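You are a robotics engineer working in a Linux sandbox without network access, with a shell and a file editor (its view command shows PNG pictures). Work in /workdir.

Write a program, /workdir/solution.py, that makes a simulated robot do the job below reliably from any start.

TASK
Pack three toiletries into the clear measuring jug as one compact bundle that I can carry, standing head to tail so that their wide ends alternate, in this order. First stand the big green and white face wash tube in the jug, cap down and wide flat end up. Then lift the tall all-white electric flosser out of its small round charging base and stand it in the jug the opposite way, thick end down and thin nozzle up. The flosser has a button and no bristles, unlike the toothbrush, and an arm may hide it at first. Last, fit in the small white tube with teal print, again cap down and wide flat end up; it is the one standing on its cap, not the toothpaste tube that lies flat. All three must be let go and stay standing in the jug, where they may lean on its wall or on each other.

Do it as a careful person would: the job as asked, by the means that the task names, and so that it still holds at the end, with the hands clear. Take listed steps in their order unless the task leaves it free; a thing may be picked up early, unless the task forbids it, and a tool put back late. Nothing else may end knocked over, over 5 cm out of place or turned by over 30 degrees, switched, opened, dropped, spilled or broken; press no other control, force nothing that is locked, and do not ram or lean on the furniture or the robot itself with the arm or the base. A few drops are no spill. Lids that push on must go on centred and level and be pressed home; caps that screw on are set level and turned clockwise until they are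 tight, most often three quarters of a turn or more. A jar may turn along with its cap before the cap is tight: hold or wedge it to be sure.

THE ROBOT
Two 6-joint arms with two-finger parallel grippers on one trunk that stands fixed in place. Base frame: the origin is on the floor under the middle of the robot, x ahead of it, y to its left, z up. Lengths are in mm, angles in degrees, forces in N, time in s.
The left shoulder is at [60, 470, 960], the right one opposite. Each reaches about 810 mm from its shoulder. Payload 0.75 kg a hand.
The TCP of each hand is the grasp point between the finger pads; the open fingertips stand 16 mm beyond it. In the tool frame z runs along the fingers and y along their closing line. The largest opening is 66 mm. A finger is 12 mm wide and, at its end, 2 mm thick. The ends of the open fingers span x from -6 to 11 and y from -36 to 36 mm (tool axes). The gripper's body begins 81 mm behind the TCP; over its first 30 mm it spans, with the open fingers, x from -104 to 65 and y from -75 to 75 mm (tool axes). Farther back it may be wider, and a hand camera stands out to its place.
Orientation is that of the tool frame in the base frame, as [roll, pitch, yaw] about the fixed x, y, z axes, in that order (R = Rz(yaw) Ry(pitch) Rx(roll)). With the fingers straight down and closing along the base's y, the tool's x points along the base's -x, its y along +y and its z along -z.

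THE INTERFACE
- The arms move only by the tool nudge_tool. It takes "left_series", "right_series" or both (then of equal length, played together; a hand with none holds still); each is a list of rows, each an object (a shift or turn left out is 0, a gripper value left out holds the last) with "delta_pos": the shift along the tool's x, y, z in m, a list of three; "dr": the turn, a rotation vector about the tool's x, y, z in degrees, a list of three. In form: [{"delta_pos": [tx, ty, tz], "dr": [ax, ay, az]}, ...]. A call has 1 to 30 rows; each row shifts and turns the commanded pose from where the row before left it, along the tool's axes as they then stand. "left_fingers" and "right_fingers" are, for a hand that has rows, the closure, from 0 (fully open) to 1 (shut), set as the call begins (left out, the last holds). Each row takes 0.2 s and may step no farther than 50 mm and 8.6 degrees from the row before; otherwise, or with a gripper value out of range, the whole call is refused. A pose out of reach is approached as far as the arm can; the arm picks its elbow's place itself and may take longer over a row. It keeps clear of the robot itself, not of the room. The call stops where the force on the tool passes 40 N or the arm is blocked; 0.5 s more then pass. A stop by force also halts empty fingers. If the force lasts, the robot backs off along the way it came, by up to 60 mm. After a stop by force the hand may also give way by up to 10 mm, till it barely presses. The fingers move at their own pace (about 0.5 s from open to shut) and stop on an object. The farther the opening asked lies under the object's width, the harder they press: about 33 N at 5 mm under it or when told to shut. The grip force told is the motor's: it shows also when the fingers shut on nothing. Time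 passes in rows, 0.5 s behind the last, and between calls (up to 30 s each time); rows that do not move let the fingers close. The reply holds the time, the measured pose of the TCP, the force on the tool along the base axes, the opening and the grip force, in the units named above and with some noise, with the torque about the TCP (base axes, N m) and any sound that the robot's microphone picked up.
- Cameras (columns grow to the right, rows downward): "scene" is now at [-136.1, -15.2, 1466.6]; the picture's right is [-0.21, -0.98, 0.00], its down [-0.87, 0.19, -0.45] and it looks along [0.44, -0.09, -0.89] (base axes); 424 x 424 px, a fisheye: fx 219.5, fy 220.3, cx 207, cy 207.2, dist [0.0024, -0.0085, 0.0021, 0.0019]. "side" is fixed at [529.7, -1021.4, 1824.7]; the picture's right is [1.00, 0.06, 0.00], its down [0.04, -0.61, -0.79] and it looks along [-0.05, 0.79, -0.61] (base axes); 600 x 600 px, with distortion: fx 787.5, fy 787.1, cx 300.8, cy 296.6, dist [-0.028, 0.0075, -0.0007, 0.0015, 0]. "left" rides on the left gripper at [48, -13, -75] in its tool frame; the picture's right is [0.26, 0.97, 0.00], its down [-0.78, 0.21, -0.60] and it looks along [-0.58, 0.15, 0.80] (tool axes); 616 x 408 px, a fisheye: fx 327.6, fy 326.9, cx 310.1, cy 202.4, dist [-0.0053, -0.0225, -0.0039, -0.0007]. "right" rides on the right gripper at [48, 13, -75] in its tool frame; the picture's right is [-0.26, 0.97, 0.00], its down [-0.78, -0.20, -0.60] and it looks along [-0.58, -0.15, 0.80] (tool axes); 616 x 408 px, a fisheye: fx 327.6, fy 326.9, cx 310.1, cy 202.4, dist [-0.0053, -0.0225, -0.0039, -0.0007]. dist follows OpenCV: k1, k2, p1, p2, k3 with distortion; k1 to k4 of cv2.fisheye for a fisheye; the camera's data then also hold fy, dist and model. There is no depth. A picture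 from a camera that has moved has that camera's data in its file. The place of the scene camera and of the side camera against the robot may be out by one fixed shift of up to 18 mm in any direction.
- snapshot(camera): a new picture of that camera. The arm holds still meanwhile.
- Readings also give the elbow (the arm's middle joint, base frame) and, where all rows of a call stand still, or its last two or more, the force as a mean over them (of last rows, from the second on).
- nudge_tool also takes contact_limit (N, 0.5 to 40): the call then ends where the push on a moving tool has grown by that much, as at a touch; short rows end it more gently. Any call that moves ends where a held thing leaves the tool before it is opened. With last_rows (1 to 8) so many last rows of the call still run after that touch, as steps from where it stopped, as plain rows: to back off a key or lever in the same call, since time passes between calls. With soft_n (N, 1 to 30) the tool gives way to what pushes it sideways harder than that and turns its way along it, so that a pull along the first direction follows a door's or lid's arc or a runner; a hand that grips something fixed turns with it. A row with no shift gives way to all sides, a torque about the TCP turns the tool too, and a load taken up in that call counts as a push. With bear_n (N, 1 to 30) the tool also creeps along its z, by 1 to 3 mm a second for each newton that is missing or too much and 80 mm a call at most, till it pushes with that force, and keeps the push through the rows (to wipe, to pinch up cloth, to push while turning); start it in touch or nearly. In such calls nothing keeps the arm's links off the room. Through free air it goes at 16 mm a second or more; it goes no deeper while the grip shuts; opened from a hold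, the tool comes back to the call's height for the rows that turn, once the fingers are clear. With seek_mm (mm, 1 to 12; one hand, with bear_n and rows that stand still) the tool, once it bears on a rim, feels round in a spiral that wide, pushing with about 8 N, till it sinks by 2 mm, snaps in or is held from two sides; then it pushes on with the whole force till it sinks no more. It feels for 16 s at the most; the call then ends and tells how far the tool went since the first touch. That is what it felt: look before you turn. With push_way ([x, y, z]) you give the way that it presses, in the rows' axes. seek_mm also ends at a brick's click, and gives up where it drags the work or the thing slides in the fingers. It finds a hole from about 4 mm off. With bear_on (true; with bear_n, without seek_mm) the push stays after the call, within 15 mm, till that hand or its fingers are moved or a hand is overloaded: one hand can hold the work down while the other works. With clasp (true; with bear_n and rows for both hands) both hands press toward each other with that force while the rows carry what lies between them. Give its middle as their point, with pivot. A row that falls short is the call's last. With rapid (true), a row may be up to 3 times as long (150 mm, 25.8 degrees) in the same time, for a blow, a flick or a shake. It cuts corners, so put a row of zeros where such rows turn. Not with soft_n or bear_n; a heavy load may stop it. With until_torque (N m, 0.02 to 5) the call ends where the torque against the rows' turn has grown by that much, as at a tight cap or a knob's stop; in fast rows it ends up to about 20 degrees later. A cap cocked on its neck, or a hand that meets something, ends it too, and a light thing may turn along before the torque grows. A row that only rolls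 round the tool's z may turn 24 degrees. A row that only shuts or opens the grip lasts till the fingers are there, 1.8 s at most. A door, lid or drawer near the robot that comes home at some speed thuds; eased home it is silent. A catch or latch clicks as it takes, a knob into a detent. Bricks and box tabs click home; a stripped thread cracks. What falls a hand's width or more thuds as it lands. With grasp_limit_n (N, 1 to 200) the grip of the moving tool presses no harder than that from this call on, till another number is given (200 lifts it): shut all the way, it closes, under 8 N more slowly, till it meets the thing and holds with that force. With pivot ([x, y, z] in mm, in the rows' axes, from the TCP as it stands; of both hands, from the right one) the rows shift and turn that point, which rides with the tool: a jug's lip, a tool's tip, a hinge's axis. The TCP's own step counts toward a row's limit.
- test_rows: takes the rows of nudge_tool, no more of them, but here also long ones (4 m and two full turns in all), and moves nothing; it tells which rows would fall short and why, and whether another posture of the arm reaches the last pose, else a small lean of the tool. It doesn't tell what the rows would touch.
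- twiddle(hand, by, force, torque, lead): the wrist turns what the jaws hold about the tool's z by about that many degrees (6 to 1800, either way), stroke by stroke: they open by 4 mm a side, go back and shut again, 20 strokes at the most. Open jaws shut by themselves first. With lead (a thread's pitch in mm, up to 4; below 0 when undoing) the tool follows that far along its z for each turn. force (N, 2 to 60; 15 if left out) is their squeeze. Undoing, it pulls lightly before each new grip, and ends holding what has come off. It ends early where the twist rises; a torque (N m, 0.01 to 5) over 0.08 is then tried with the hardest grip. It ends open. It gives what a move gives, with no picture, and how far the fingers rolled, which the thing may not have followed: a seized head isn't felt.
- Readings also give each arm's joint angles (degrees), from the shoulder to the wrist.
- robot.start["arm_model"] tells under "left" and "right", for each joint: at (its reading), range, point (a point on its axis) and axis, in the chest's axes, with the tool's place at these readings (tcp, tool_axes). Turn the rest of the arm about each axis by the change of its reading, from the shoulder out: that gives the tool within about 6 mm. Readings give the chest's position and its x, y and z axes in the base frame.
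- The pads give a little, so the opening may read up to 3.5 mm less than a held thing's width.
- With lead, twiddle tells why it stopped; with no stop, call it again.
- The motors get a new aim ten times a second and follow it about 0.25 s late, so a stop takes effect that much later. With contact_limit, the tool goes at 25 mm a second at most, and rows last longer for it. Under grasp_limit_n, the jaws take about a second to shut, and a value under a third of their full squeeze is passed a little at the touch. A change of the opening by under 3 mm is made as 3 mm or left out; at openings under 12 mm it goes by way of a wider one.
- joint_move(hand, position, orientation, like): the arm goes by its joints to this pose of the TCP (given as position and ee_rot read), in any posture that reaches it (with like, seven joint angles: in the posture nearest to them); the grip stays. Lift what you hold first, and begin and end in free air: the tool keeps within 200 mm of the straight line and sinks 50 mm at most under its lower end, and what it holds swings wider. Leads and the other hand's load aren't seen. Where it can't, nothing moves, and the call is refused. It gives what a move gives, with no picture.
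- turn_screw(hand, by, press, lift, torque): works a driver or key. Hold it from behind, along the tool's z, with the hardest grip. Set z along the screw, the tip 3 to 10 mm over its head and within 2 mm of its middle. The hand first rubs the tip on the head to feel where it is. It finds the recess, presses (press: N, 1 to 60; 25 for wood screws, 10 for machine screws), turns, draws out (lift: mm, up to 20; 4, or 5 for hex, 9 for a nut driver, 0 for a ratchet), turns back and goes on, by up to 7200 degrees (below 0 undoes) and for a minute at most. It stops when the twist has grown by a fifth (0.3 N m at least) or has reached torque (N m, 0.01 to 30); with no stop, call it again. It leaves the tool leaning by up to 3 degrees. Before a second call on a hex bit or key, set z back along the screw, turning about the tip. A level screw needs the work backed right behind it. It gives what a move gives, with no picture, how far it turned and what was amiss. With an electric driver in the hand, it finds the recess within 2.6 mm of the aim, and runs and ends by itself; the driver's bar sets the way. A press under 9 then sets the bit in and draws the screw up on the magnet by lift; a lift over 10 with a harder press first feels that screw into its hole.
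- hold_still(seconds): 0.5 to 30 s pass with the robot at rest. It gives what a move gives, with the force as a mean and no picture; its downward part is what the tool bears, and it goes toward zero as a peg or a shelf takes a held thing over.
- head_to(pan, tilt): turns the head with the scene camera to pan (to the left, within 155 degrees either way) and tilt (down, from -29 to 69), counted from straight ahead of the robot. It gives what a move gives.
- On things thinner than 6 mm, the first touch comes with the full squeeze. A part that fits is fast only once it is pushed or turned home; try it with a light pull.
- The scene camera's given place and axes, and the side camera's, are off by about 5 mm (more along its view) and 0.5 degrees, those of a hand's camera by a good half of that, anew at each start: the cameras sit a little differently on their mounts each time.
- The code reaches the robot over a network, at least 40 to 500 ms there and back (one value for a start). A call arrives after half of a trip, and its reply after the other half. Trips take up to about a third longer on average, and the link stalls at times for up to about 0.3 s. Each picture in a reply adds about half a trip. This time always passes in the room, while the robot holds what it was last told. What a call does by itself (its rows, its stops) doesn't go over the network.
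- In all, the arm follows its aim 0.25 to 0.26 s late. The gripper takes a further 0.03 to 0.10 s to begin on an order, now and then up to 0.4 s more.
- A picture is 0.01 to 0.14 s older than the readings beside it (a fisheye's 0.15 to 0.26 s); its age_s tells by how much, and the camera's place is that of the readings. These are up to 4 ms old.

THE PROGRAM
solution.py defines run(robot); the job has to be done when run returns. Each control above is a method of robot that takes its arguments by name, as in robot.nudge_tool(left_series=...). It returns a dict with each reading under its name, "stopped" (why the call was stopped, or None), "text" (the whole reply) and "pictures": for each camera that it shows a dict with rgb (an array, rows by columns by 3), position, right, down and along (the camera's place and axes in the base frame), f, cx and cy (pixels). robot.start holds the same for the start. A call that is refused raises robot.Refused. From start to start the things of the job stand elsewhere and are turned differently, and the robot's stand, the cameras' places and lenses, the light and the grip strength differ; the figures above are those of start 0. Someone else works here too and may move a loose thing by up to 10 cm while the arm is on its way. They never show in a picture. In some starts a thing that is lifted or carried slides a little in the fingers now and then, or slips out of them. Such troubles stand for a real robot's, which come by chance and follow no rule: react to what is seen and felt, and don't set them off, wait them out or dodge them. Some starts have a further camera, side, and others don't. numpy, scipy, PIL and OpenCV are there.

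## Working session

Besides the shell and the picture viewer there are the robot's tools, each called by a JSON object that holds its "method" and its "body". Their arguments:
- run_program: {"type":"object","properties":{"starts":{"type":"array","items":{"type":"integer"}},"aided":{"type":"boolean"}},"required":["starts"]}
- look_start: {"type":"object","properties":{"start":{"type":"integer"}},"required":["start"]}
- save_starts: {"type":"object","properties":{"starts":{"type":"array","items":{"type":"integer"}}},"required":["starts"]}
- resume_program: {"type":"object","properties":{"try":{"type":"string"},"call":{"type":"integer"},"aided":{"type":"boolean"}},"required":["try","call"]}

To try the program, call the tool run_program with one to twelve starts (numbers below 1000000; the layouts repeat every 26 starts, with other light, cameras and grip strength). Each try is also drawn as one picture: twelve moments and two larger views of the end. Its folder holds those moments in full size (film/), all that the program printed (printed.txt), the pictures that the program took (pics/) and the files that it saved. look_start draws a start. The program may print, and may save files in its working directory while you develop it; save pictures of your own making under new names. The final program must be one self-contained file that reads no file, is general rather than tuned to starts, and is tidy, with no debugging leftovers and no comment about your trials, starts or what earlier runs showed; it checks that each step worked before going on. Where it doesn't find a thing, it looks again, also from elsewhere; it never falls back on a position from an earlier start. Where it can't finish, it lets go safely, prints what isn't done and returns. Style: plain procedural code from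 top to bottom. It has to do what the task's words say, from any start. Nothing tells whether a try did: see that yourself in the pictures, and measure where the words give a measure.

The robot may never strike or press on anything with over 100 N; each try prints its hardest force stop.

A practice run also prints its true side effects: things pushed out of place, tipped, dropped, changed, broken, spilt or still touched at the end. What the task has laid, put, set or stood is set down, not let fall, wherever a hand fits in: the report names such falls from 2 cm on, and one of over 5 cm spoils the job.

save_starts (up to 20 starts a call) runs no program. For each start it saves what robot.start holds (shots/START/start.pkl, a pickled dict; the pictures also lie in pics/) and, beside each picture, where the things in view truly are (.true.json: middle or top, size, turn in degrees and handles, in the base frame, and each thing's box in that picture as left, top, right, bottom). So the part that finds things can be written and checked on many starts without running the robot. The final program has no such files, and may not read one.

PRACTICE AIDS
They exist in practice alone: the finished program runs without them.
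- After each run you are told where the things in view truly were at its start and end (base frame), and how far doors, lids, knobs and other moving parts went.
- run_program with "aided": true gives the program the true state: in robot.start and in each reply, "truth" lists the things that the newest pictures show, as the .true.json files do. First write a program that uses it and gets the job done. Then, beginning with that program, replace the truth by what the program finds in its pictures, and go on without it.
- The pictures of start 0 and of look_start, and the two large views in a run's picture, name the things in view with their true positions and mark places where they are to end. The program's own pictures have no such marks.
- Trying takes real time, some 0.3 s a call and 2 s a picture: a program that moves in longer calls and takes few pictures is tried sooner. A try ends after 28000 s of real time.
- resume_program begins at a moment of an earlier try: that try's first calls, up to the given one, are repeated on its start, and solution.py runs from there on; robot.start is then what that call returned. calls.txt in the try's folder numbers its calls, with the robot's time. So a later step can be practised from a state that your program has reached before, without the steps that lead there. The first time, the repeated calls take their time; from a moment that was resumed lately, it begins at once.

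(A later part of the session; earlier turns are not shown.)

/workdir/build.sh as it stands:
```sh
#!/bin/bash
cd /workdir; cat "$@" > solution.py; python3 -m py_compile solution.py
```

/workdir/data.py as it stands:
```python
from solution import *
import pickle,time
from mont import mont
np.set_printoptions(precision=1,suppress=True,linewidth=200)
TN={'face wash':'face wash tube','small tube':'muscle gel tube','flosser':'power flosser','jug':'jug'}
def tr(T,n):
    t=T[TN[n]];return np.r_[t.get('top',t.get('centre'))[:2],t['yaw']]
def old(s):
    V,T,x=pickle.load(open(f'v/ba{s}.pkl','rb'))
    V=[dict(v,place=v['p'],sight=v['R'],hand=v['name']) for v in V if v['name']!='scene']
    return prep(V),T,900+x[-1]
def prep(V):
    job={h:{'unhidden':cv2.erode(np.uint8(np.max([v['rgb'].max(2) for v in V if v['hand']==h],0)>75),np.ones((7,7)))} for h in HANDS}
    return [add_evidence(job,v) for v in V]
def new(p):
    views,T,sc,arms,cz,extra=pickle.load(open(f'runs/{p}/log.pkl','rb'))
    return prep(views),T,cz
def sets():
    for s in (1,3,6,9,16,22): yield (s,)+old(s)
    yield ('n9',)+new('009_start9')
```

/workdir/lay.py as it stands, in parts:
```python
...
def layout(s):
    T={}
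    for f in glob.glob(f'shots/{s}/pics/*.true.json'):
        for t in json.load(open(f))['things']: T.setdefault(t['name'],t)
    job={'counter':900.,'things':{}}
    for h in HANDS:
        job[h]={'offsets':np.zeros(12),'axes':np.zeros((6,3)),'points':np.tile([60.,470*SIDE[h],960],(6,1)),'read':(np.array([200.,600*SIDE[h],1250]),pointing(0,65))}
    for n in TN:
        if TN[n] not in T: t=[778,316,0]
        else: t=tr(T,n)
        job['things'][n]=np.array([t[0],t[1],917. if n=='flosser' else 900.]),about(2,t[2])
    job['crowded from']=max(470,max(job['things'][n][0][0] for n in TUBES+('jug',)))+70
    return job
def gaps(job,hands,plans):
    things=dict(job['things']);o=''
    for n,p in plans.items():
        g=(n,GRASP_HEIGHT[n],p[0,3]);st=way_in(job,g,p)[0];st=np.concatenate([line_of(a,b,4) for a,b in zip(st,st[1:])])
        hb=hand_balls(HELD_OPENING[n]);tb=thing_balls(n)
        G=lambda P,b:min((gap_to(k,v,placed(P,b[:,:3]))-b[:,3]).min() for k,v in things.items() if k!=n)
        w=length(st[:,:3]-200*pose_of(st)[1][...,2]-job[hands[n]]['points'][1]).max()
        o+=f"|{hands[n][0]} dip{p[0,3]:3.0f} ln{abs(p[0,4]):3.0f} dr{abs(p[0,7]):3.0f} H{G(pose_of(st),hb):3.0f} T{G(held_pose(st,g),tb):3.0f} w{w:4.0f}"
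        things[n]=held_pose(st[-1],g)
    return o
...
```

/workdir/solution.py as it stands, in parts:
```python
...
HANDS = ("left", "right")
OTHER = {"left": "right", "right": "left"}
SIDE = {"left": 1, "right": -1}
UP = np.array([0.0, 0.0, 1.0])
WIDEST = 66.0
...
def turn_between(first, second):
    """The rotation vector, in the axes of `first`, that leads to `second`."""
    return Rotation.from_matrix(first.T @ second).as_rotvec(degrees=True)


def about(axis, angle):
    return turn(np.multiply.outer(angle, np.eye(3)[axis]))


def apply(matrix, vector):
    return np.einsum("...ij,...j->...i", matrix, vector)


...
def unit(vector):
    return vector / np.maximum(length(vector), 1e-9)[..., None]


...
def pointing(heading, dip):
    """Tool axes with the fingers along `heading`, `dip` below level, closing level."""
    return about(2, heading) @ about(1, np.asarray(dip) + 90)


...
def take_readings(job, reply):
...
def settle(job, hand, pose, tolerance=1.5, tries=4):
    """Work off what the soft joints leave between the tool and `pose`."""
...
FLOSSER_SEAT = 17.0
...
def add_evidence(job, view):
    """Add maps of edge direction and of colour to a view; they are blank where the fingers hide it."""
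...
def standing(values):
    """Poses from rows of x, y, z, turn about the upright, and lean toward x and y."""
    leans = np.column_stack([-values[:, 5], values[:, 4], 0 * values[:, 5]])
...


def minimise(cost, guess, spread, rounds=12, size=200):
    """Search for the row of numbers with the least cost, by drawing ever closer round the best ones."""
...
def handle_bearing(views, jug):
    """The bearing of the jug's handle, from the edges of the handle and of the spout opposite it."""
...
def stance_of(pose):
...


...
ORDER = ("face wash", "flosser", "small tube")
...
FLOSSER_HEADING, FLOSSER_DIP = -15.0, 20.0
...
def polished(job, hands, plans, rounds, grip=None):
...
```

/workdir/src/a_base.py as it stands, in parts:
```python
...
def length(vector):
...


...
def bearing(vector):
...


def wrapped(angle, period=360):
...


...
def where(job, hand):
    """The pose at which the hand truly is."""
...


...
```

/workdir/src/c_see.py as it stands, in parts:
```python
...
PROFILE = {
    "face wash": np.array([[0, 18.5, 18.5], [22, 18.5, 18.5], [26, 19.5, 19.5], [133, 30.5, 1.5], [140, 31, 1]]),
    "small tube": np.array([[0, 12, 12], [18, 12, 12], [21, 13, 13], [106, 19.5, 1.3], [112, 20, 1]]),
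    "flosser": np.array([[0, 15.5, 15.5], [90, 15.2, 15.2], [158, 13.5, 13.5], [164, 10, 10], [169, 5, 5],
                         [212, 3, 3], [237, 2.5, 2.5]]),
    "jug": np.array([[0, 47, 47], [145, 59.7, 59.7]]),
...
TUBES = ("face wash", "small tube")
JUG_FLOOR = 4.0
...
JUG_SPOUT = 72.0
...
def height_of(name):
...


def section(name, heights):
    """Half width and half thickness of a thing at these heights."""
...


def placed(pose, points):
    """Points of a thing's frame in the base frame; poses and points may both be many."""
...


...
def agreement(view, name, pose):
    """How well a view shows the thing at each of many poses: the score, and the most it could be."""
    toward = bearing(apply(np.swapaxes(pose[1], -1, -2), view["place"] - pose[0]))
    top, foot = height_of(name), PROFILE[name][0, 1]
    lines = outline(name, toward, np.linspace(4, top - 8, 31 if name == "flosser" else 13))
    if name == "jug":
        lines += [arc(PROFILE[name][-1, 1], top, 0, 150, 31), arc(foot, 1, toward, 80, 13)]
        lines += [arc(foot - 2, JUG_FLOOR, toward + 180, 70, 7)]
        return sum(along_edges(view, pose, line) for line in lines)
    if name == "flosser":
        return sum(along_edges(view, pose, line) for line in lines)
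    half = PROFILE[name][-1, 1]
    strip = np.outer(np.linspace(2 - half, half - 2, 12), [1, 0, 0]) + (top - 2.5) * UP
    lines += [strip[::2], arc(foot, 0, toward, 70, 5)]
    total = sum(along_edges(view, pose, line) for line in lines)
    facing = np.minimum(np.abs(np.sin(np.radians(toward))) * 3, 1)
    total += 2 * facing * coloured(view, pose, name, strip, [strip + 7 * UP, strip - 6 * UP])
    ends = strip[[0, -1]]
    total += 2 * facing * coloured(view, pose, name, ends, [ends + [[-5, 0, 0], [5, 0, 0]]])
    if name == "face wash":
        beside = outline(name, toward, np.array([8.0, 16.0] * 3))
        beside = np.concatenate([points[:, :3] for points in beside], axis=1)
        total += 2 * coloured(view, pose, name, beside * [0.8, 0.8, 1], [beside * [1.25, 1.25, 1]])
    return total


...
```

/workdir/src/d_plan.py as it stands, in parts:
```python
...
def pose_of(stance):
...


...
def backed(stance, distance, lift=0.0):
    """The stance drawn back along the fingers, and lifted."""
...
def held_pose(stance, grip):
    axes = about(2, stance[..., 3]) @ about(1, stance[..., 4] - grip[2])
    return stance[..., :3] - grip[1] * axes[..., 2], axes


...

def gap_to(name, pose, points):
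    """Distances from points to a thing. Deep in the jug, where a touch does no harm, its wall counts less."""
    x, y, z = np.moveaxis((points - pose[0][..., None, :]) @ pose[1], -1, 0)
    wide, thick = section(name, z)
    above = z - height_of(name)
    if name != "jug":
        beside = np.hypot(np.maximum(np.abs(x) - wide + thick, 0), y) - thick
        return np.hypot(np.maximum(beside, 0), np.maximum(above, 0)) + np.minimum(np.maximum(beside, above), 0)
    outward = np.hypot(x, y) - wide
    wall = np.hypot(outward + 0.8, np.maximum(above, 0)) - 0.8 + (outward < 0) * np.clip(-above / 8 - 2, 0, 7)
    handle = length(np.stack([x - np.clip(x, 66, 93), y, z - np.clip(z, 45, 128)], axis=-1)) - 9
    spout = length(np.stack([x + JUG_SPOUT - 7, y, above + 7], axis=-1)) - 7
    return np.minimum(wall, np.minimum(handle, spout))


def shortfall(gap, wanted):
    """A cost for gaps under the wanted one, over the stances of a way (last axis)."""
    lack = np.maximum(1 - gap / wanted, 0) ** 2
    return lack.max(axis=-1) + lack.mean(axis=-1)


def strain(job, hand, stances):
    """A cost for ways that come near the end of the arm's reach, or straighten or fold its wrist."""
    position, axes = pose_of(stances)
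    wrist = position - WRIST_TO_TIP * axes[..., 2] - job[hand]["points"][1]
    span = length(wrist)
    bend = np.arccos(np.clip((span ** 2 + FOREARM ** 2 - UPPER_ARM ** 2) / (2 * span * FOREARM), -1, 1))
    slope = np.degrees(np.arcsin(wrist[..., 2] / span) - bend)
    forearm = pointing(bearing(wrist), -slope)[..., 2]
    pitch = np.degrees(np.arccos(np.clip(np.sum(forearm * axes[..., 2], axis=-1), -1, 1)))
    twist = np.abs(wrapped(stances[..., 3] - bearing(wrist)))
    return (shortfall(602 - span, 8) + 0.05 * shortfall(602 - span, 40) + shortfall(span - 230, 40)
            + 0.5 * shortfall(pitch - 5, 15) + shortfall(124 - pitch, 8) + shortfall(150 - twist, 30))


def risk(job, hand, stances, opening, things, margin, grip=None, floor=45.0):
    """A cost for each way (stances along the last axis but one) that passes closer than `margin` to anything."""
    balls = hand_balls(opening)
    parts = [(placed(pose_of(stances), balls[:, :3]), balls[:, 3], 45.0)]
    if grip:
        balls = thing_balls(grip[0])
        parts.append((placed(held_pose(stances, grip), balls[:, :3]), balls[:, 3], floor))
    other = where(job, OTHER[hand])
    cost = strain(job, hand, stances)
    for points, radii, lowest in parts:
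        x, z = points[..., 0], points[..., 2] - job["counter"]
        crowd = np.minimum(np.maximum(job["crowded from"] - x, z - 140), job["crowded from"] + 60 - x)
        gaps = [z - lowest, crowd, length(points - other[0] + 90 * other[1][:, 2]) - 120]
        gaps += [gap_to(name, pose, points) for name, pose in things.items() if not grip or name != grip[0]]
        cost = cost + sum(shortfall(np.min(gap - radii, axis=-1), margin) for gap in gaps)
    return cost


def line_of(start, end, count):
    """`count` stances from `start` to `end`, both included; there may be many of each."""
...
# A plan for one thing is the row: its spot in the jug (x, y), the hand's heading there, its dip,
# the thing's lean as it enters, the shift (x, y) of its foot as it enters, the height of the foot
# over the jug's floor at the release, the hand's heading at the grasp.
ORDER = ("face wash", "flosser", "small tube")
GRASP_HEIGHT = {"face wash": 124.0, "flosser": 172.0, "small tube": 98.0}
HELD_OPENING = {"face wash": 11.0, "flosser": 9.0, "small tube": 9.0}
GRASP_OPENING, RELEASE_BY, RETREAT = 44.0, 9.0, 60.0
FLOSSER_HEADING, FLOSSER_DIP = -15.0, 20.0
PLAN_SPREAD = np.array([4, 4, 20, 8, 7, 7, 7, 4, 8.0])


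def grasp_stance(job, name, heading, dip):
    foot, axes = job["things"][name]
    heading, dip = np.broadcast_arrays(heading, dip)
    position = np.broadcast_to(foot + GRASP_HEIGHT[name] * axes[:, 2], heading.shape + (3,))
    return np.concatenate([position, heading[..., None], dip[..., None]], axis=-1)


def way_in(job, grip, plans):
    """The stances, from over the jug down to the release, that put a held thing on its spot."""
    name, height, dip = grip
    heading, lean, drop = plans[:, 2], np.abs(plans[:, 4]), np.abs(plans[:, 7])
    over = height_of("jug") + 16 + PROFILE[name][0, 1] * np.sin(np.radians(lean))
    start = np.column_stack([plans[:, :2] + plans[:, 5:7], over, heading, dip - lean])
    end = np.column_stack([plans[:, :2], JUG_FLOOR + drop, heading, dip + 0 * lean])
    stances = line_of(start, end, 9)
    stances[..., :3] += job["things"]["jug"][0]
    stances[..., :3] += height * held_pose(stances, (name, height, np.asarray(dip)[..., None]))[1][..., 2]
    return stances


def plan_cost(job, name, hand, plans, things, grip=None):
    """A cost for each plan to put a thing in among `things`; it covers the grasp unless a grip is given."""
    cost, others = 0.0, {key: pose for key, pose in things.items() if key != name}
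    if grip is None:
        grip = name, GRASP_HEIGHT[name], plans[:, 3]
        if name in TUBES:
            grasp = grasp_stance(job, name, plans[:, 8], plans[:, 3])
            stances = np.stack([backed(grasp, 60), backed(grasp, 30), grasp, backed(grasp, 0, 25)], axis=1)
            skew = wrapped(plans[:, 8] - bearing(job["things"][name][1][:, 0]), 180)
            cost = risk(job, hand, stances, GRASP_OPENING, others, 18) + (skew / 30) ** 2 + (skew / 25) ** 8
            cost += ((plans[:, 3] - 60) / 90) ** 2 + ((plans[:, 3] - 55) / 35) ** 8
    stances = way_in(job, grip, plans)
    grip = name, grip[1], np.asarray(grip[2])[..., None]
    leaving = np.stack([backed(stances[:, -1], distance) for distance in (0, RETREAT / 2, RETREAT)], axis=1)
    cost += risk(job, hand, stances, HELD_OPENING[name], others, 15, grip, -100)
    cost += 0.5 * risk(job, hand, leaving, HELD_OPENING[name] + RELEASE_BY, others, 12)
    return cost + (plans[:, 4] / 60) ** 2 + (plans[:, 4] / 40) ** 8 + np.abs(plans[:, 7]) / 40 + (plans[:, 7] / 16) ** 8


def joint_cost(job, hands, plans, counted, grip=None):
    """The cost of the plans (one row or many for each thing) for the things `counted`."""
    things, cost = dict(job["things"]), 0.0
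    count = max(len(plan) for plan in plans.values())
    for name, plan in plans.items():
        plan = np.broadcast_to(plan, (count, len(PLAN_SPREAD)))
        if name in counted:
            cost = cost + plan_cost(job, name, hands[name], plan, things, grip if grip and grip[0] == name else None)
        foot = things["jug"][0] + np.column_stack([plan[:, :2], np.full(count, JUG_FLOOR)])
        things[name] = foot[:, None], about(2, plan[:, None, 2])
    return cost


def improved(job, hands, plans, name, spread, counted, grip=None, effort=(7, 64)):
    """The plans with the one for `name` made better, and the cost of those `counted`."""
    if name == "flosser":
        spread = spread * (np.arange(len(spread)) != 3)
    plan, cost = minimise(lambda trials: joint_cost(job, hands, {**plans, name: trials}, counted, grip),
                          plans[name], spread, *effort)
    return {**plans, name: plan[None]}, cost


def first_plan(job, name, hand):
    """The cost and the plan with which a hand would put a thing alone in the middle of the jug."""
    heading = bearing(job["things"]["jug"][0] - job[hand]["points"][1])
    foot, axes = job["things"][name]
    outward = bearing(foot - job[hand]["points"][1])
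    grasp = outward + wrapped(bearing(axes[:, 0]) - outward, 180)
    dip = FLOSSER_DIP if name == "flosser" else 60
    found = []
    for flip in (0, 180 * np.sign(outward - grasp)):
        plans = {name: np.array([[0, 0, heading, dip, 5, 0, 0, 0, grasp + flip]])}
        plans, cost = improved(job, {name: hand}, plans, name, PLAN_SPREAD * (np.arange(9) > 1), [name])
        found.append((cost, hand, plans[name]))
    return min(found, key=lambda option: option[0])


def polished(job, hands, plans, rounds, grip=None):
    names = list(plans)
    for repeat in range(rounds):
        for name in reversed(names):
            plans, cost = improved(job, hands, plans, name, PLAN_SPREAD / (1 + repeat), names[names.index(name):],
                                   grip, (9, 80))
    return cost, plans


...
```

```bash
cd /workdir; python3 - <<'E'
s=open('src/d_plan.py').read()
s=s.replace('''# the thing's lean as it enters, the shift (x, y) of its foot as it enters, the height of the foot
# over the jug's floor at the release, the hand's heading at the grasp.''','''# the thing's lean as it enters, the shift (x, y) of its foot as it enters, the height of the foot
# over the jug's floor at the release, the hand's heading at the grasp, the thing's lean at the release.''')
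s=s.replace('{"face wash": 124.0, "flosser": 172.0, "small tube": 98.0}','{"face wash": 128.0, "flosser": 172.0, "small tube": 103.0}')
s=s.replace('{"face wash": 11.0, "flosser": 9.0, "small tube": 9.0}','{"face wash": 10.0, "flosser": 9.0, "small tube": 8.0}')
s=s.replace('PLAN_SPREAD = np.array([4, 4, 20, 8, 7, 7, 7, 4, 8.0])','PLAN_SPREAD = np.array([4, 4, 20, 8, 7, 7, 7, 4, 8, 2.0])')
s=s.replace('heading, lean, drop = plans[:, 2], np.abs(plans[:, 4]), np.abs(plans[:, 7])','heading, lean, drop = plans[:, 2], plans[:, 4], np.abs(plans[:, 7])')
s=s.replace('np.sin(np.radians(lean))','np.abs(np.sin(np.radians(lean)))')
s=s.replace('dip + 0 * lean]','dip - plans[:, 9]]')
s=s.replace('''    return cost + (plans[:, 4] / 60) ** 2 + (plans[:, 4] / 40) ** 8 + np.abs(plans[:, 7]) / 40 + (plans[:, 7] / 16) ** 8''','''    room = PROFILE["jug"][0, 1] - PROFILE[name][0, 1] - 1.5 - length(plans[:, :2])
    cost += np.maximum(1 - room / 3, 0) ** 2 / 4
    return cost + sum(dislike(plans[:, k], mild, most) for k, mild, most in ((4, 60, 40), (7, 24, 16), (9, 12, 7)))''')
s=s.replace('''others, 18) + (skew / 30) ** 2 + (skew / 25) ** 8
            cost += ((plans[:, 3] - 60) / 90) ** 2 + ((plans[:, 3] - 55) / 35) ** 8''','''others, 18)
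            cost += dislike(skew, 35, 27) + dislike(plans[:, 3] - 57, 90, 35)''')
s=s.replace('''def strain(''','''def dislike(value, mild, most):
    """A cost that grows gently on the scale `mild` and steeply from `most` on."""
    return (value / mild) ** 2 + (value / most) ** 8


def strain(''')
s=s.replace('dip, 5, 0, 0, 0, grasp + flip]','dip, 5, 0, 0, 0, grasp + flip, 0]').replace('np.arange(9)','np.arange(len(PLAN_SPREAD))')
open('src/d_plan.py','w').write(s)
s=open('lay.py').read()
s=s.replace("ln{abs(p[0,4]):3.0f}","ln{p[0,4]:3.0f}{p[0,9]:3.0f} r{length(p[0,:2]):3.0f}")
open('lay.py','w').write(s)
E
./build.sh src/a_base.py src/b_cam.py src/c_see.py src/d_plan.py
export OMP_NUM_THREADS=1; python3 lay.py $(seq 0 12) > /tmp/o1 & python3 lay.py $(seq 13 25) > /tmp/o2; wait; cat /tmp/o1 /tmp/o2 | sed 's/  */ /g'
```

```text
 0 3.01 |r dip 63 ln 1 -3 r 24 dr 8 H 12 T 11 w 564|l dip 20 ln 8 0 r 29 dr 2 H 14 T 8 w 572|r dip 79 ln 8 0 r 26 dr 13 H 4 T 14 w 553 17
 1 3.24 |r dip 58 ln 3 -4 r 24 dr 8 H 11 T 12 w 574|l dip 20 ln 12 3 r 28 dr 2 H 19 T 7 w 585|r dip 78 ln 15 1 r 25 dr 13 H -2 T 13 w 574 17
 2 2.81 |r dip 74 ln 9 -3 r 24 dr 6 H 13 T 11 w 579|l dip 20 ln 8 3 r 29 dr 1 H 18 T 9 w 569|r dip 80 ln 11 1 r 25 dr 13 H -4 T 12 w 582 17
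 3 4.52 |l dip 62 ln 12 -0 r 23 dr 4 H 14 T 12 w 574|l dip 20 ln 1 -0 r 28 dr 1 H 21 T 10 w 568|r dip 65 ln 15 -2 r 28 dr 14 H -4 T 12 w 590 17
 4 3.54 |l dip 40 ln 16 3 r 25 dr 10 H 11 T 11 w 594|l dip 20 ln 6 2 r 28 dr 1 H 13 T 2 w 582|r dip 80 ln 15 -3 r 30 dr 13 H 4 T 8 w 568 17
 5 3.48 |r dip 58 ln 16 -1 r 25 dr 9 H 13 T 10 w 582|l dip 20 ln 9 -1 r 28 dr 2 H 22 T 10 w 576|r dip 58 ln 8 -2 r 31 dr 10 H -1 T 10 w 575 17
 6 2.75 |r dip 59 ln -5 -0 r 24 dr 5 H 14 T 11 w 501|l dip 20 ln 12 1 r 28 dr 2 H 20 T 10 w 574|r dip 79 ln -4 -2 r 29 dr 12 H 2 T 12 w 553 17
 7 2.99 |r dip 67 ln 5 -3 r 24 dr 8 H 12 T 11 w 567|l dip 20 ln 4 1 r 28 dr 1 H 18 T 9 w 566|r dip 79 ln 8 0 r 26 dr 14 H 4 T 13 w 575 17
 8 2.91 |l dip 48 ln 15 2 r 24 dr 4 H 14 T 11 w 587|l dip 20 ln 6 3 r 28 dr 1 H 17 T 7 w 542|r dip 80 ln 12 -2 r 28 dr 13 H 4 T 11 w 576 17
 9 4.25 |l dip 59 ln 9 1 r 24 dr 3 H 14 T 11 w 582|l dip 20 ln 4 2 r 27 dr 2 H 20 T 10 w 508|r dip 34 ln 2 -3 r 27 dr 5 H -4 T 12 w 556 17
10 3.22 |r dip 63 ln 3 -4 r 24 dr 9 H 12 T 12 w 555|l dip 20 ln 15 3 r 28 dr 1 H 17 T 8 w 594|r dip 80 ln 2 1 r 26 dr 12 H -4 T 13 w 581 18
11 2.81 |l dip 55 ln 13 1 r 24 dr 6 H 14 T 12 w 585|l dip 20 ln 3 2 r 29 dr 3 H 20 T 9 w 542|r dip 78 ln 11 -4 r 29 dr 13 H 5 T 11 w 582 17
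12 2.54 |r dip 73 ln 0 -2 r 24 dr 6 H 13 T 12 w 563|l dip 20 ln 5 -0 r 29 dr 1 H 21 T 9 w 563|r dip 79 ln 2 -3 r 30 dr 13 H 5 T 13 w 550 17
13 2.73 |l dip 58 ln 12 0 r 24 dr 4 H 14 T 11 w 578|l dip 20 ln 1 2 r 29 dr 1 H 20 T 9 w 549|r dip 78 ln 14 -2 r 29 dr 13 H 4 T 12 w 578 16
14 2.95 |l dip 49 ln 15 2 r 24 dr 3 H 14 T 10 w 585|l dip 20 ln 6 3 r 28 dr 0 H 18 T 7 w 550|r dip 77 ln 12 -3 r 30 dr 13 H 4 T 10 w 589 16
15 2.97 |r dip 61 ln 3 -3 r 24 dr 10 H 12 T 11 w 562|l dip 20 ln 5 3 r 29 dr 1 H 17 T 8 w 568|r dip 79 ln 10 -0 r 25 dr 13 H -2 T 13 w 571 17
16 2.99 |r dip 73 ln 11 -2 r 24 dr 7 H 13 T 11 w 577|l dip 20 ln 6 1 r 29 dr 2 H 19 T 9 w 554|r dip 77 ln 12 0 r 27 dr 14 H 4 T 14 w 579 16
17 3.63 |r dip 62 ln 8 -4 r 24 dr 7 H 12 T 12 w 572|l dip 20 ln 5 1 r 28 dr 0 H 14 T 2 w 585|r dip 74 ln 18 0 r 28 dr 14 H 2 T 12 w 589 17
18 3.01 |l dip 48 ln 12 2 r 25 dr 4 H 13 T 10 w 593|l dip 20 ln 4 2 r 28 dr 2 H 18 T 7 w 553|r dip 78 ln 10 -3 r 29 dr 13 H 5 T 11 w 591 16
19 3.04 |r dip 70 ln 7 -3 r 25 dr 8 H 13 T 11 w 587|l dip 20 ln 6 0 r 29 dr 1 H 21 T 9 w 575|r dip 79 ln 20 1 r 24 dr 14 H 5 T 13 w 561 17
20 3.30 |r dip 57 ln 7 -4 r 24 dr 10 H 12 T 11 w 562|l dip 20 ln 13 2 r 28 dr 2 H 18 T 7 w 568|r dip 76 ln 16 -2 r 26 dr 13 H -1 T 10 w 580 17
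21 2.64 |r dip 68 ln 2 -0 r 23 dr 3 H 15 T 11 w 570|l dip 20 ln 14 1 r 29 dr 1 H 15 T 9 w 576|r dip 78 ln 1 -2 r 28 dr 14 H 4 T 12 w 577 17
22 4.76 |r dip 52 ln 10 3 r 24 dr 2 H 15 T 11 w 574|l dip 20 ln 5 1 r 26 dr 1 H 20 T 9 w 575|r dip 48 ln 11 2 r 30 dr 7 H -5 T 8 w 552 17
23 4.45 |l dip 69 ln 10 -1 r 23 dr 6 H 14 T 13 w 578|l dip 20 ln 3 0 r 27 dr 1 H 18 T 11 w 563|l dip 43 ln 1 -2 r 28 dr 5 H -5 T 13 w 562 17
24 2.64 |l dip 61 ln 11 1 r 24 dr 3 H 15 T 11 w 574|l dip 20 ln 3 3 r 28 dr 1 H 19 T 10 w 568|r dip 79 ln 9 1 r 25 dr 13 H 1 T 12 w 586 17
25 2.99 |l dip 57 ln 16 0 r 24 dr 5 H 13 T 11 w 591|l dip 20 ln 1 2 r 29 dr 1 H 20 T 9 w 564|r dip 77 ln 14 0 r 27 dr 14 H 4 T 12 w 585 17
```

```bash
cd /workdir; python3 - <<'E'
s=open('src/d_plan.py').read()
a=s.index('def gap_to(');b=s.index('def dislike')
s=s[:a]+'''def gap_to(name, pose, points):
    """Distances from points to a thing, or to the "mouth" of the jug for a hand that works in it.

    Deep in the mouth, where a touch does no harm, the wall counts less.
    """
    shape = "jug" if name == "mouth" else name
    x, y, z = np.moveaxis((points - pose[0][..., None, :]) @ pose[1], -1, 0)
    wide, thick = section(shape, z)
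    above = z - height_of(shape)
    beside = np.hypot(np.maximum(np.abs(x) - wide + thick, 0), y) - thick
    if name == "mouth":
        above = above + 0.7 * np.maximum(beside - 8, 0)
        beside = -beside - 1.5 + np.clip(-above / 6 - 2, 0, 7)
    gap = np.hypot(np.maximum(beside, 0), np.maximum(above, 0)) + np.minimum(np.maximum(beside, above), 0)
    if shape == "jug":
        handle = np.sqrt((x - np.clip(x, 66, 93)) ** 2 + y ** 2 + (z - np.clip(z, 45, 128)) ** 2) - 9
        spout = np.sqrt((x + JUG_SPOUT - 7) ** 2 + y ** 2 + (z - height_of(shape) + 7) ** 2) - 7
        gap = np.minimum(gap, np.minimum(np.where(x > 60, handle, np.inf), spout))
    return gap


def shortfall(gap, wanted):
    """A cost for gaps under the wanted one, and more for overlaps, over the stances of a way (last axis)."""
    lack = np.maximum(1 - gap / wanted, 0) ** 2 + np.maximum(0.5 - gap / 4, 0) ** 2
    return lack.max(axis=-1) + lack.mean(axis=-1)


'''+s[b:]
s=s.replace('''the hand's heading at the grasp, the thing's lean at the release.''','''the hand's heading at the grasp, the thing's lean at the release,
# the height on the thing of the grasp point.''')
s=s.replace('4, 8, 2.0])','4, 8, 2, 2.0])').replace('grasp + flip, 0]','grasp + flip, 0, GRASP_HEIGHT[name]]')
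s=s.replace('''def grasp_stance(job, name, heading, dip):
    foot, axes = job["things"][name]
    heading, dip = np.broadcast_arrays(heading, dip)
    position = np.broadcast_to(foot + GRASP_HEIGHT[name] * axes[:, 2], heading.shape + (3,))
    return np.concatenate([position, heading[..., None], dip[..., None]], axis=-1)
''','''def grasp_stance(job, name, plans):
    foot, axes = job["things"][name]
    return np.column_stack([foot + plans[:, 10:11] * axes[:, 2], plans[:, 8], plans[:, 3]])
''')
s=s.replace('grasp_stance(job, name, plans[:, 8], plans[:, 3])','grasp_stance(job, name, plans)')
s=s.replace('stances[..., :3] - grip[1] * axes','XX').replace('return stance[..., :3] - grip[1] * axes[..., 2], axes','return stance[..., :3] - np.asarray(grip[1])[..., None] * axes[..., 2], axes')
a=s.index('def way_in(');b=s.index('def joint_cost')
s=s[:a]+'''def way_in(job, name, plans):
    """The stances, from over the jug down to the release, that put a thing on its spot, and the grip."""
    grip = name, plans[:, 10:11], plans[:, 3:4]
    heading, dip, lean = plans[:, 2:5].T
    over = height_of("jug") + 16 + PROFILE[name][0, 1] * np.abs(np.sin(np.radians(lean)))
    start = np.column_stack([plans[:, :2] + plans[:, 5:7], over, heading, dip - lean])
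    end = np.column_stack([plans[:, :2], JUG_FLOOR + np.abs(plans[:, 7]), heading, dip - plans[:, 9]])
    stances = line_of(start, end, 9)
    stances[..., :3] += job["things"]["jug"][0] + stances[..., :3] - held_pose(stances, grip)[0]
    return stances, grip


def plan_cost(job, name, hand, plans, things):
    """A cost for each plan to put a thing in among `things`, with its grasp unless it is held already."""
    cost, others = 0.0, {key: pose for key, pose in things.items() if key != name}
    if name in TUBES and not job[hand]["grip"]:
        grasp = grasp_stance(job, name, plans)
        stances = np.stack([backed(grasp, 60), backed(grasp, 30), grasp, backed(grasp, 0, 25)], axis=1)
        skew = wrapped(plans[:, 8] - bearing(job["things"][name][1][:, 0]), 180)
        cost = risk(job, hand, stances, GRASP_OPENING, others, 18) + dislike(skew, 35, 27)
        cost += dislike(plans[:, 3] - 57, 90, 35) + dislike(plans[:, 10] - GRASP_HEIGHT[name], 9, 9)
    others["mouth"] = others.pop("jug")
    stances, grip = way_in(job, name, plans)
    leaving = np.stack([backed(stances[:, -1], distance) for distance in (0, RETREAT / 2, RETREAT)], axis=1)
    cost += risk(job, hand, stances, HELD_OPENING[name], others, 11, grip, -100)
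    cost += 0.3 * risk(job, hand, leaving, HELD_OPENING[name] + RELEASE_BY, others, 8)
    room = PROFILE["jug"][0, 1] - PROFILE[name][0, 1] - 1.5 - length(plans[:, :2])
    cost += np.maximum(1 - room / 4, 0) ** 2 / 3
    drop = np.abs(plans[:, 7])
    cost += (drop / 20) ** 2 + (np.maximum(drop - 14, 0) / 6) ** 2
    return cost + dislike(plans[:, 4], 60, 40) + dislike(plans[:, 9], 12, 7)


'''+s[b:]
s=s.replace('counted, grip=None):','counted):').replace(', things, grip if grip and grip[0] == name else None)',', things)')
s=s.replace('counted, grip=None, effort','counted, effort').replace('counted, grip),','counted),').replace('rounds, grip=None)','rounds)').replace(',\n                                   grip, (9, 80))',', (9, 80))')
s=s.replace('''    if name == "flosser":
        spread = spread * (np.arange(len(spread)) != 3)
''','''    if name == "flosser" or job[hands[name]]["grip"]:
        spread = spread * ~np.isin(np.arange(len(spread)), (3, 8, 10))
''')
s=s.replace('''parts = [(placed(pose_of(stances), balls[:, :3]), balls[:, 3], 45.0)]''','''parts = [(placed(pose_of(stances), balls[:, :3]), balls[:, 3], 45.0, margin)]''')
s=s.replace('balls[:, 3], floor))','balls[:, 3], floor, margin + 4))').replace('for points, radii, lowest in parts','for points, radii, lowest, wanted in parts').replace('axis=-1), margin) for gap','axis=-1), wanted) for gap')
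s=s.replace('shortfall(602 - span, 8) + 0.05 * shortfall(602 - span, 40)','shortfall(603 - span, 7) + 0.05 * shortfall(603 - span, 40)')
open('src/d_plan.py','w').write(s)
s=open('lay.py').read()
s=s.replace("g=(n,GRASP_HEIGHT[n],p[0,3]);st=way_in(job,g,p)[0];","g=(n,p[0,10],p[0,3]);st=way_in(job,n,p)[0][0];").replace("job[h]={'offsets'","job[h]={'grip':None,'offsets'")
s=s.replace("gap_to(k,v,","gap_to('mouth' if k=='jug' else k,v,").replace("dr{abs","g{p[0,10]-GRASP_HEIGHT[n]:3.0f} dr{abs")
open('lay.py','w').write(s)
E
./build.sh src/a_base.py src/b_cam.py src/c_see.py src/d_plan.py
export OMP_NUM_THREADS=1; python3 lay.py 0 1 2 3 4 5 10 > /tmp/o1 & python3 lay.py 9 15 17 20 22 23 24 > /tmp/o2; wait; cat /tmp/o1 /tmp/o2 | sed 's/  */ /g'
```

```text
 0 1.60 |r dip 56 ln -1 -0 r 23 g 0 dr 3 H 10 T 12 w 573|l dip 20 ln 7 -0 r 27 g 0 dr 1 H 16 T 11 w 574|r dip 72 ln 5 -4 r 29 g 4 dr 15 H 7 T 12 w 594 15
 1 1.75 |r dip 58 ln 7 -4 r 23 g 1 dr 4 H 10 T 12 w 571|l dip 20 ln 11 0 r 28 g 0 dr 0 H 21 T 9 w 591|r dip 69 ln 8 -1 r 28 g 4 dr 14 H 7 T 14 w 569 15
 2 1.48 |r dip 69 ln 7 -2 r 23 g 1 dr 3 H 10 T 12 w 576|l dip 20 ln 6 -0 r 28 g 0 dr 0 H 21 T 11 w 575|r dip 73 ln 9 0 r 27 g 4 dr 14 H 7 T 13 w 579 14
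 3 1.78 |l dip 59 ln 7 -0 r 24 g 0 dr 3 H 11 T 11 w 575|l dip 20 ln 2 -0 r 28 g 0 dr 1 H 22 T 11 w 516|r dip 58 ln 14 -2 r 30 g 4 dr 15 H 7 T 11 w 594 14
 4 2.04 |l dip 39 ln 13 1 r 23 g 1 dr 7 H 9 T 11 w 597|l dip 20 ln 6 2 r 27 g 0 dr 1 H 17 T 11 w 577|r dip 73 ln 9 -4 r 30 g 2 dr 14 H 6 T 10 w 585 16
 5 1.77 |r dip 58 ln 4 -3 r 22 g 1 dr 5 H 10 T 13 w 542|l dip 20 ln 10 3 r 28 g 0 dr 0 H 19 T 10 w 578|r dip 72 ln 8 0 r 27 g 4 dr 14 H 5 T 13 w 562 15
10 1.76 |r dip 57 ln 8 -2 r 24 g 0 dr 2 H 10 T 11 w 590|l dip 20 ln 13 -0 r 27 g 0 dr 0 H 21 T 11 w 586|r dip 65 ln 5 -2 r 28 g 5 dr 14 H 6 T 14 w 569 14
 9 2.63 |l dip 62 ln 13 -1 r 25 g 0 dr 3 H 10 T 10 w 577|l dip 20 ln -1 -0 r 27 g 0 dr 0 H 21 T 11 w 554|r dip 46 ln 13 -4 r 30 g 7 dr 15 H 6 T 8 w 596 15
15 1.67 |r dip 58 ln 3 -3 r 23 g 1 dr 5 H 10 T 13 w 573|l dip 20 ln 6 1 r 28 g 0 dr 1 H 21 T 10 w 570|r dip 73 ln 6 0 r 27 g 4 dr 15 H 6 T 14 w 565 15
17 1.67 |r dip 62 ln 5 -3 r 23 g 1 dr 4 H 10 T 12 w 572|l dip 20 ln 6 0 r 28 g 0 dr 0 H 21 T 10 w 570|r dip 71 ln 13 -1 r 28 g 4 dr 14 H 7 T 14 w 579 15
20 1.80 |r dip 56 ln 6 -4 r 22 g 1 dr 5 H 9 T 13 w 571|l dip 20 ln 10 3 r 28 g 0 dr 0 H 19 T 8 w 581|r dip 71 ln 14 1 r 28 g 3 dr 14 H 5 T 13 w 563 14
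22 2.28 |r dip 61 ln 13 -2 r 23 g 1 dr 5 H 10 T 12 w 585|l dip 20 ln 7 0 r 27 g 0 dr 1 H 21 T 10 w 570|r dip 61 ln 17 -2 r 27 g 6 dr 16 H 5 T 14 w 591 15
23 2.26 |l dip 60 ln 13 -0 r 24 g 1 dr 2 H 11 T 11 w 581|l dip 20 ln -4 -0 r 27 g 0 dr 1 H 21 T 11 w 563|l dip 50 ln 15 -4 r 31 g 5 dr 14 H 7 T 7 w 572 15
24 1.44 |l dip 59 ln 8 0 r 23 g 0 dr 1 H 11 T 12 w 572|l dip 20 ln -0 1 r 28 g 0 dr 1 H 21 T 10 w 538|r dip 72 ln 5 0 r 28 g 4 dr 14 H 7 T 14 w 558 15
```

```bash
cd /workdir
cat > src/e_act.py <<'E'

# ---------------------------------------------------------------- moving and looking

SURVEY = np.array([[250, 0, 1135, 0, 65], [250, 150, 1160, -15, 80], [230, 260, 1130, -35, 60],
                   [230, 300, 1150, 5, 55], [350, 300, 1160, -65, 80], [420, 380, 1140, -70, 50],
                   [380, 440, 1170, -15, 45]], float)
REST = np.array([280, 450, 1180, 0, 65.0])


class Unfinished(Exception):
    """The job can't go on; the message tells why."""


def mirrored(stance, hand):
    return stance * [1, SIDE[hand], 1, SIDE[hand], 1]


def untwisted(job, hand, stance):
    """The stance with its heading counted the short way round from the arm's own direction."""
    outward = bearing(stance[:3] - job[hand]["points"][1])
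    return np.r_[stance[:3], outward + wrapped(stance[3] - outward), stance[4]]


def stance_now(job, hand):
    return untwisted(job, hand, stance_of(where(job, hand)))


def follow(job, hand, stances, **options):
    return drive(job, hand, [pose_of(stance) for stance in stances], **options)


def travel(job, hand, goal):
    """Go to a stance by a way that keeps the hand, and what it holds, clear of the things."""
    arm = job[hand]
    start, goal = stance_now(job, hand), untwisted(job, hand, goal)
    straight = np.linspace(start, goal, 4)

    def ways(bends):
        corners = np.tile(straight, (len(bends), 1, 1))
        corners[:, 1:3] += bends.reshape(-1, 2, 5)
        return np.concatenate([line_of(corners[:, k], corners[:, k + 1], 7)[:, 1:] for k in range(3)], axis=1)

    def cost(bends):
        stances = ways(bends)
        steps = length(np.diff(stances, axis=1, prepend=np.tile(start, (len(bends), 1, 1))) * [1, 1, 1, 2, 2])
        pieces = stances.reshape(len(bends), 6, 3, 5)
        near = risk(job, hand, pieces, arm["opening"], job["things"], 28, arm["grip"], 55).sum(axis=1)
        return near + steps.sum(axis=1) / 1500 + np.sum(steps ** 2, axis=1) / 30000

    bends, _ = minimise(cost, np.zeros(10), np.tile([45, 45, 45, 10, 10], 2), 10, 120)
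    stopped = follow(job, hand, ways(bends[None])[0], step=35)
    if stopped:
        raise Unfinished(f"the {hand} arm was stopped on its way: {stopped}")


def look(job, hand, target, heading, dip, distance):
    """Take a picture of a point from about the given side, slant and distance."""
    camera = np.array([48, -13 * SIDE[hand], -75])
    sight = unit(np.array([-0.47, 0.08 * SIDE[hand], 0.88]))

    def stances(rows):
        offset = apply(pointing(rows[:, 0], rows[:, 1]), camera + rows[:, 2:] * sight)
        return np.column_stack([target - offset, rows[:, :2]])

    def cost(rows):
        near = risk(job, hand, stances(rows)[:, None], WIDEST, job["things"], 30)
        return near + np.sum(((rows - [heading, dip, distance]) / [50, 40, 200]) ** 2, axis=1)

    best, _ = minimise(cost, [heading, dip, distance], [25, 10, 50], 8, 100)
    travel(job, hand, stances(best[None])[0])
    return add_evidence(job, photograph(job, hand))


def outward(job, hand, point):
    return bearing(point - job[hand]["points"][1])


def middle_of(job, name):
    foot, axes = job["things"][name]
    return foot + axes[:, 2] * height_of(name) / 2


def survey(job):
    """Photograph the counter with both hands and calibrate the arms from those pictures."""
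    views = []
    follow(job, "right", [mirrored(REST, "right")], step=40)
    for hand in HANDS:
        for stance in SURVEY:
            follow(job, hand, [mirrored(stance, hand)], step=40)
            views.append(photograph(job, hand))
        follow(job, hand, [mirrored(REST, hand)], step=40)
    calibrate(job, views)
    return [add_evidence(job, view) for view in views]


def foot_level(job, name):
    return job["counter"] + (FLOSSER_SEAT if name == "flosser" else 0)


def remember(job, name, views, row):
    if name == "jug":
        row[3] = handle_bearing(views, row)
    foot, axes = standing(row[None])
    job["things"][name], job["views"][name] = (foot[0], axes[0]), views


def find_all(job, views):
    for name in ("jug",) + ORDER:
        low, high = ((560, 100), (880, 620)) if name == "flosser" else ((200, -480), (640, 320))
        row, score, share = locate(name, views, low, high, foot_level(job, name))
        remember(job, name, views, row)
    job["crowded from"] = 70 + max([470] + [job["things"][name][0][0] for name in TUBES + ("jug",)])


def update(job, name, view):
    """Refit a thing with a new view. Returns how far it has moved."""
    was = job["things"][name][0]
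    row, score, share = locate(name, [view], was - 120, was + 120, foot_level(job, name))
    views = [view]
    if name == "jug" and length(row[:3] - was) < 8:
        views = job["views"][name] + views
        row, score, share = locate(name, views, was - 8, was + 8, foot_level(job, name))
    remember(job, name, views, row)
    return length(row[:3] - was)


# ---------------------------------------------------------------- picking and packing

def close_in(job, hand, name, grasp):
    follow(job, hand, [backed(grasp, 45)])
    set_fingers(job, hand, GRASP_OPENING)
    settle(job, hand, pose_of(backed(grasp, 45)), 3)
    follow(job, hand, [grasp], step=15, keep_lag=True)
    settle(job, hand, pose_of(grasp))
    set_fingers(job, hand, 0)
    job[hand]["grip"] = name, job["plans"][name][0, 10], grasp[4]


def pick_tube(job, hand, name):
    plan = job["plans"][name]
    crimp = job["things"][name][0] + (height_of(name) - 25) * UP
    swing = 35 * np.sign(wrapped(outward(job, hand, crimp) - plan[0, 8]))
    update(job, name, look(job, hand, crimp, plan[0, 8] + swing, plan[0, 3], 190))
    grasp = grasp_stance(job, name, plan)[0]
    travel(job, hand, backed(grasp, 60))
    close_in(job, hand, name, grasp)
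    follow(job, hand, [backed(grasp, 0, 35)], step=15)


def pick_flosser(job, hand):
    name = "flosser"
    plan = job["plans"][name]
    plan[0, 8] = FLOSSER_HEADING
    grasp = grasp_stance(job, name, plan)[0]
    ahead = np.r_[about(2, FLOSSER_HEADING)[:, 0], 0, 0]
    travel(job, hand, grasp - 230 * ahead)
    views = []
    for offset in ([0, 70, 20, -12, 22], [0, 0, 0, 0, 12]):
        follow(job, hand, [grasp - 130 * ahead + offset])
        views.append(add_evidence(job, photograph(job, hand)))
    was = job["things"][name][0]
    row, score, share = locate(name, views, was - 100, was + 100, foot_level(job, name))
    remember(job, name, views, row)
    grasp = grasp_stance(job, name, plan)[0]
    follow(job, hand, [backed(grasp, 80)])
    close_in(job, hand, name, grasp)
    settle(job, hand, pose_of(backed(grasp, 0, 22)), 4)
    follow(job, hand, [backed(grasp, 0, 24) - 110 * ahead], step=15, keep_lag=True)
    follow(job, hand, [backed(grasp, 0, 70) - 230 * ahead], step=25)


def watch_jug(job, hand):
    middle = middle_of(job, "jug")
    return look(job, hand, middle + 15 * UP, outward(job, hand, middle), 62, 340)


def put_in(job, hand, name):
    stances, _ = way_in(job, name, job["plans"][name])
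    stances = stances[0]
    travel(job, hand, backed(stances[0], 0, 8))
    settle(job, hand, pose_of(stances[0]))
    update(job, "jug", add_evidence(job, photograph(job, OTHER[hand])))
    for part in (stances[1:3], stances[3:5], stances[5:7], stances[7:]):
        follow(job, hand, part, step=10, keep_lag=True, contact_limit=12)
    settle(job, hand, pose_of(stances[-1]), 2, 2)
    photograph(job, OTHER[hand])
    foot, axes = held_pose(stance_now(job, hand), job[hand]["grip"])
    set_fingers(job, hand, job[hand]["opening"] + RELEASE_BY + 2)
    job[hand]["grip"] = None
    job["things"][name] = np.r_[foot[:2], job["counter"] + JUG_FLOOR], about(2, stances[-1, 3])
    follow(job, hand, [backed(stances[-1], RETREAT)], step=12, keep_lag=True)
    travel(job, hand, backed(stances[-1], RETREAT + 40, 20))
    set_fingers(job, hand, WIDEST)
    look(job, hand, middle_of(job, "jug") + 30 * UP, stances[-1, 3], 85, 250)
    photograph(job, OTHER[hand])


def run(robot):
    job = {"robot": robot, "counter": 900.0, "things": {}, "views": {}}
    for hand in HANDS:
        job[hand] = {"offsets": np.zeros(12), "grip": None}
    take_readings(job, robot.start)
    find_all(job, survey(job))
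    job["hands"], job["plans"], _ = plan_packing(job, ORDER)
    for name in ORDER:
        hand = job["hands"][name]
        travel(job, hand, mirrored(REST, hand))
        update(job, "jug", watch_jug(job, OTHER[hand]))
        if name in TUBES:
            pick_tube(job, hand, name)
        else:
            pick_flosser(job, hand)
        put_in(job, hand, name)
        del job["plans"][name]
        if job["plans"]:
            _, job["plans"] = polished(job, job["hands"], job["plans"], 2)
    for hand in HANDS:
        travel(job, hand, mirrored(REST, hand))

E
cat > src/dev.py <<'E'

# ===== DEV ONLY =====
import pickle, time, sys, traceback
np.set_printoptions(precision=1, suppress=True, linewidth=250)
_LOG=open('dev.txt','w'); _V=[]; _T={}; _J={}; _clock=[0]
_TN={'face wash':'face wash tube','small tube':'muscle gel tube','flosser':'power flosser','jug':'jug'}
def _p(*a): print(f'{_clock[0]:6.1f}',*a,file=_LOG,flush=True)
def _who():
    f=sys._getframe(2);o=[]
    while f and f.f_code.co_name!='run':
        if not f.f_code.co_name.startswith(('_','<')): o.append(f.f_code.co_name)
        f=f.f_back
    return '/'.join(o[::-1])
def _rel(n):
    t=_T.get(_TN[n]);j=_T.get('jug')
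    if not t or not j: return ''
    return f"true {n[:4]} c-jug {np.array(t['centre'][:2])-j['top'][:2]} foot {t['foot_top_z'][0]} tilt {t['tilt']} yaw {t['yaw']}"
class _Robot:
    def __init__(s,r): s.r=r;s.start=r.start;s.Refused=r.Refused;_T.update({t['name']:t for t in r.start.get('truth',[])})
    def __getattr__(s,k):
        def _call(**a):
            r=getattr(s.r,k)(**a);_T.update({t['name']:t for t in r.get('truth',[])})
            if 'clock' in r: _clock[0]=r['clock'];_J['reply']=r
            for w in ('heard','reach'):
                if w in r['text']: i=r['text'].index(w);_p('  TEXT',r['text'][max(0,i-30):i+50].replace('\n',' '))
            if r.get('stopped'): _p('  STOP',r['stopped'][:150])
            return r
        return _call
_drive,_photo,_locate,_fingers,_run,_cal,_pp=drive,photograph,locate,set_fingers,run,calibrate,plan_packing
def drive(job,hand,poses,*a,**k):
    r=_drive(job,hand,poses,*a,**k);P=where(job,hand);g=job[hand]['grip'];w=_who()
    if not w.startswith('survey'):
        o=''
        if g: 
            f,ax=held_pose(stance_of(P),g);c=f+ax[:,2]*height_of(g[0])/2
            o=f"mine {c[:2]-job['things']['jug'][0][:2]} {f[2]-job['counter']+900:.0f} {np.degrees(np.arccos(ax[2,2])):.0f} | "+_rel(g[0])
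        _p(w[-28:],hand[0],stance_of(P).round(),'err',P[0]-poses[-1][0],turn_between(poses[-1][1],P[1]),'lag',(job[hand]['aim'][0]-job[hand]['read'][0]).round(),'F',np.round(_J['reply'][hand+'_force']),'op',job[hand]['opening'],'q',np.round(_J['reply'][hand+'_joint angles'][4:]),o)
    return r
def set_fingers(job,hand,opening,**k):
    r=_fingers(job,hand,opening,**k);_p(_who(),hand[0],'fingers',round(opening),'->',job[hand]['opening'],_J['reply'][hand+'_grip_force'],*[_rel(n) for n in ORDER if n in _J.get('now','')]);return r
def photograph(job,hand):
    v=_photo(job,hand);_J['job']=job
    _V.append((v,dict(who=_who(),clock=_clock[0],truth=dict(_T),things=dict(job['things']),grip={h:job[h]['grip'] for h in HANDS},pose={h:where(job,h) for h in HANDS},opening={h:job[h]['opening'] for h in HANDS})))
    if not _who().startswith('survey'): _p(_who(),'PHOTO',len(_V)-1,hand[0],*[_rel(n) for n in ORDER if _rel(n) and length(np.array(_T[_TN[n]]['centre'][:2])-_T['jug']['top'][:2])<70],'jug',_T.get('jug',{}).get('top'))
    return v
def locate(name,views,*a,**k):
    r=_locate(name,views,*a,**k);t=_T.get(_TN[name]);o=''
    if t: o=f"err {r[0][:2]-t.get('top',t.get('centre'))[:2]} {wrapped(r[0][3]-t['yaw'],180):.0f}"
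    _p(_who(),'LOCATE',name,len(views),r[0][:4],f'{r[1]:.0f} {r[2]:.2f}',o);return r
def calibrate(job,views):
    r=_cal(job,views);_p('CAL',r,round(job['counter'],1),job['left']['offsets'],job['right']['offsets']);return r
def plan_packing(job,names):
    r=_pp(job,names);_p('PLAN',round(r[2],2))
    for n in r[1]: _p('   ',n,r[0][n],r[1][n][0])
    return r
def run(robot):
    t0=time.time()
    try: _run(_Robot(robot))
    except Exception: _p(traceback.format_exc());print('EXC',traceback.format_exc()[-300:])
    _p('END real',round(time.time()-t0))
    job=_J['job'];keep=('rgb','position','frame','axes','points','read','opening','hand','place','sight','f','fy','cx','cy','dist')
    pickle.dump(([({k:v[k] for k in keep},m) for v,m in _V],{k:v for k,v in job.items() if k not in('robot','views')}),open('log.pkl','wb'))
E
cat > mk.sh <<'E'
#!/bin/bash
cd /workdir; if [ "$1" = final ]; then ./build.sh src/[a-f]_*.py; else ./build.sh src/[a-f]_*.py src/dev.py; fi
E
chmod +x mk.sh; ./mk.sh; python3 -m pyflakes solution.py 2>&1 | head -5; cat > t7.py <<'E'
import sys
from lay import *
import solution as S
job=layout(0);job['left']['opening']=job['right']['opening']=66
S.follow=lambda job,hand,st,**k: print(np.round(st[::3]))
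S.photograph=lambda *a:0;S.add_evidence=lambda *a:0
t0=time.time();watch_jug(job,'left');print(time.time()-t0)
E
python3 t7.py
```

```text
python3.13: No module named pyflakes
[[ 204.  569. 1243.   -3.   65.]
 [ 216.  475. 1224.  -14.   64.]
 [ 228.  381. 1204.  -24.   64.]
 [ 239.  287. 1185.  -35.   63.]
 [ 251.  193. 1165.  -45.   63.]
 [ 263.   99. 1146.  -55.   62.]]
0.3078310489654541
```

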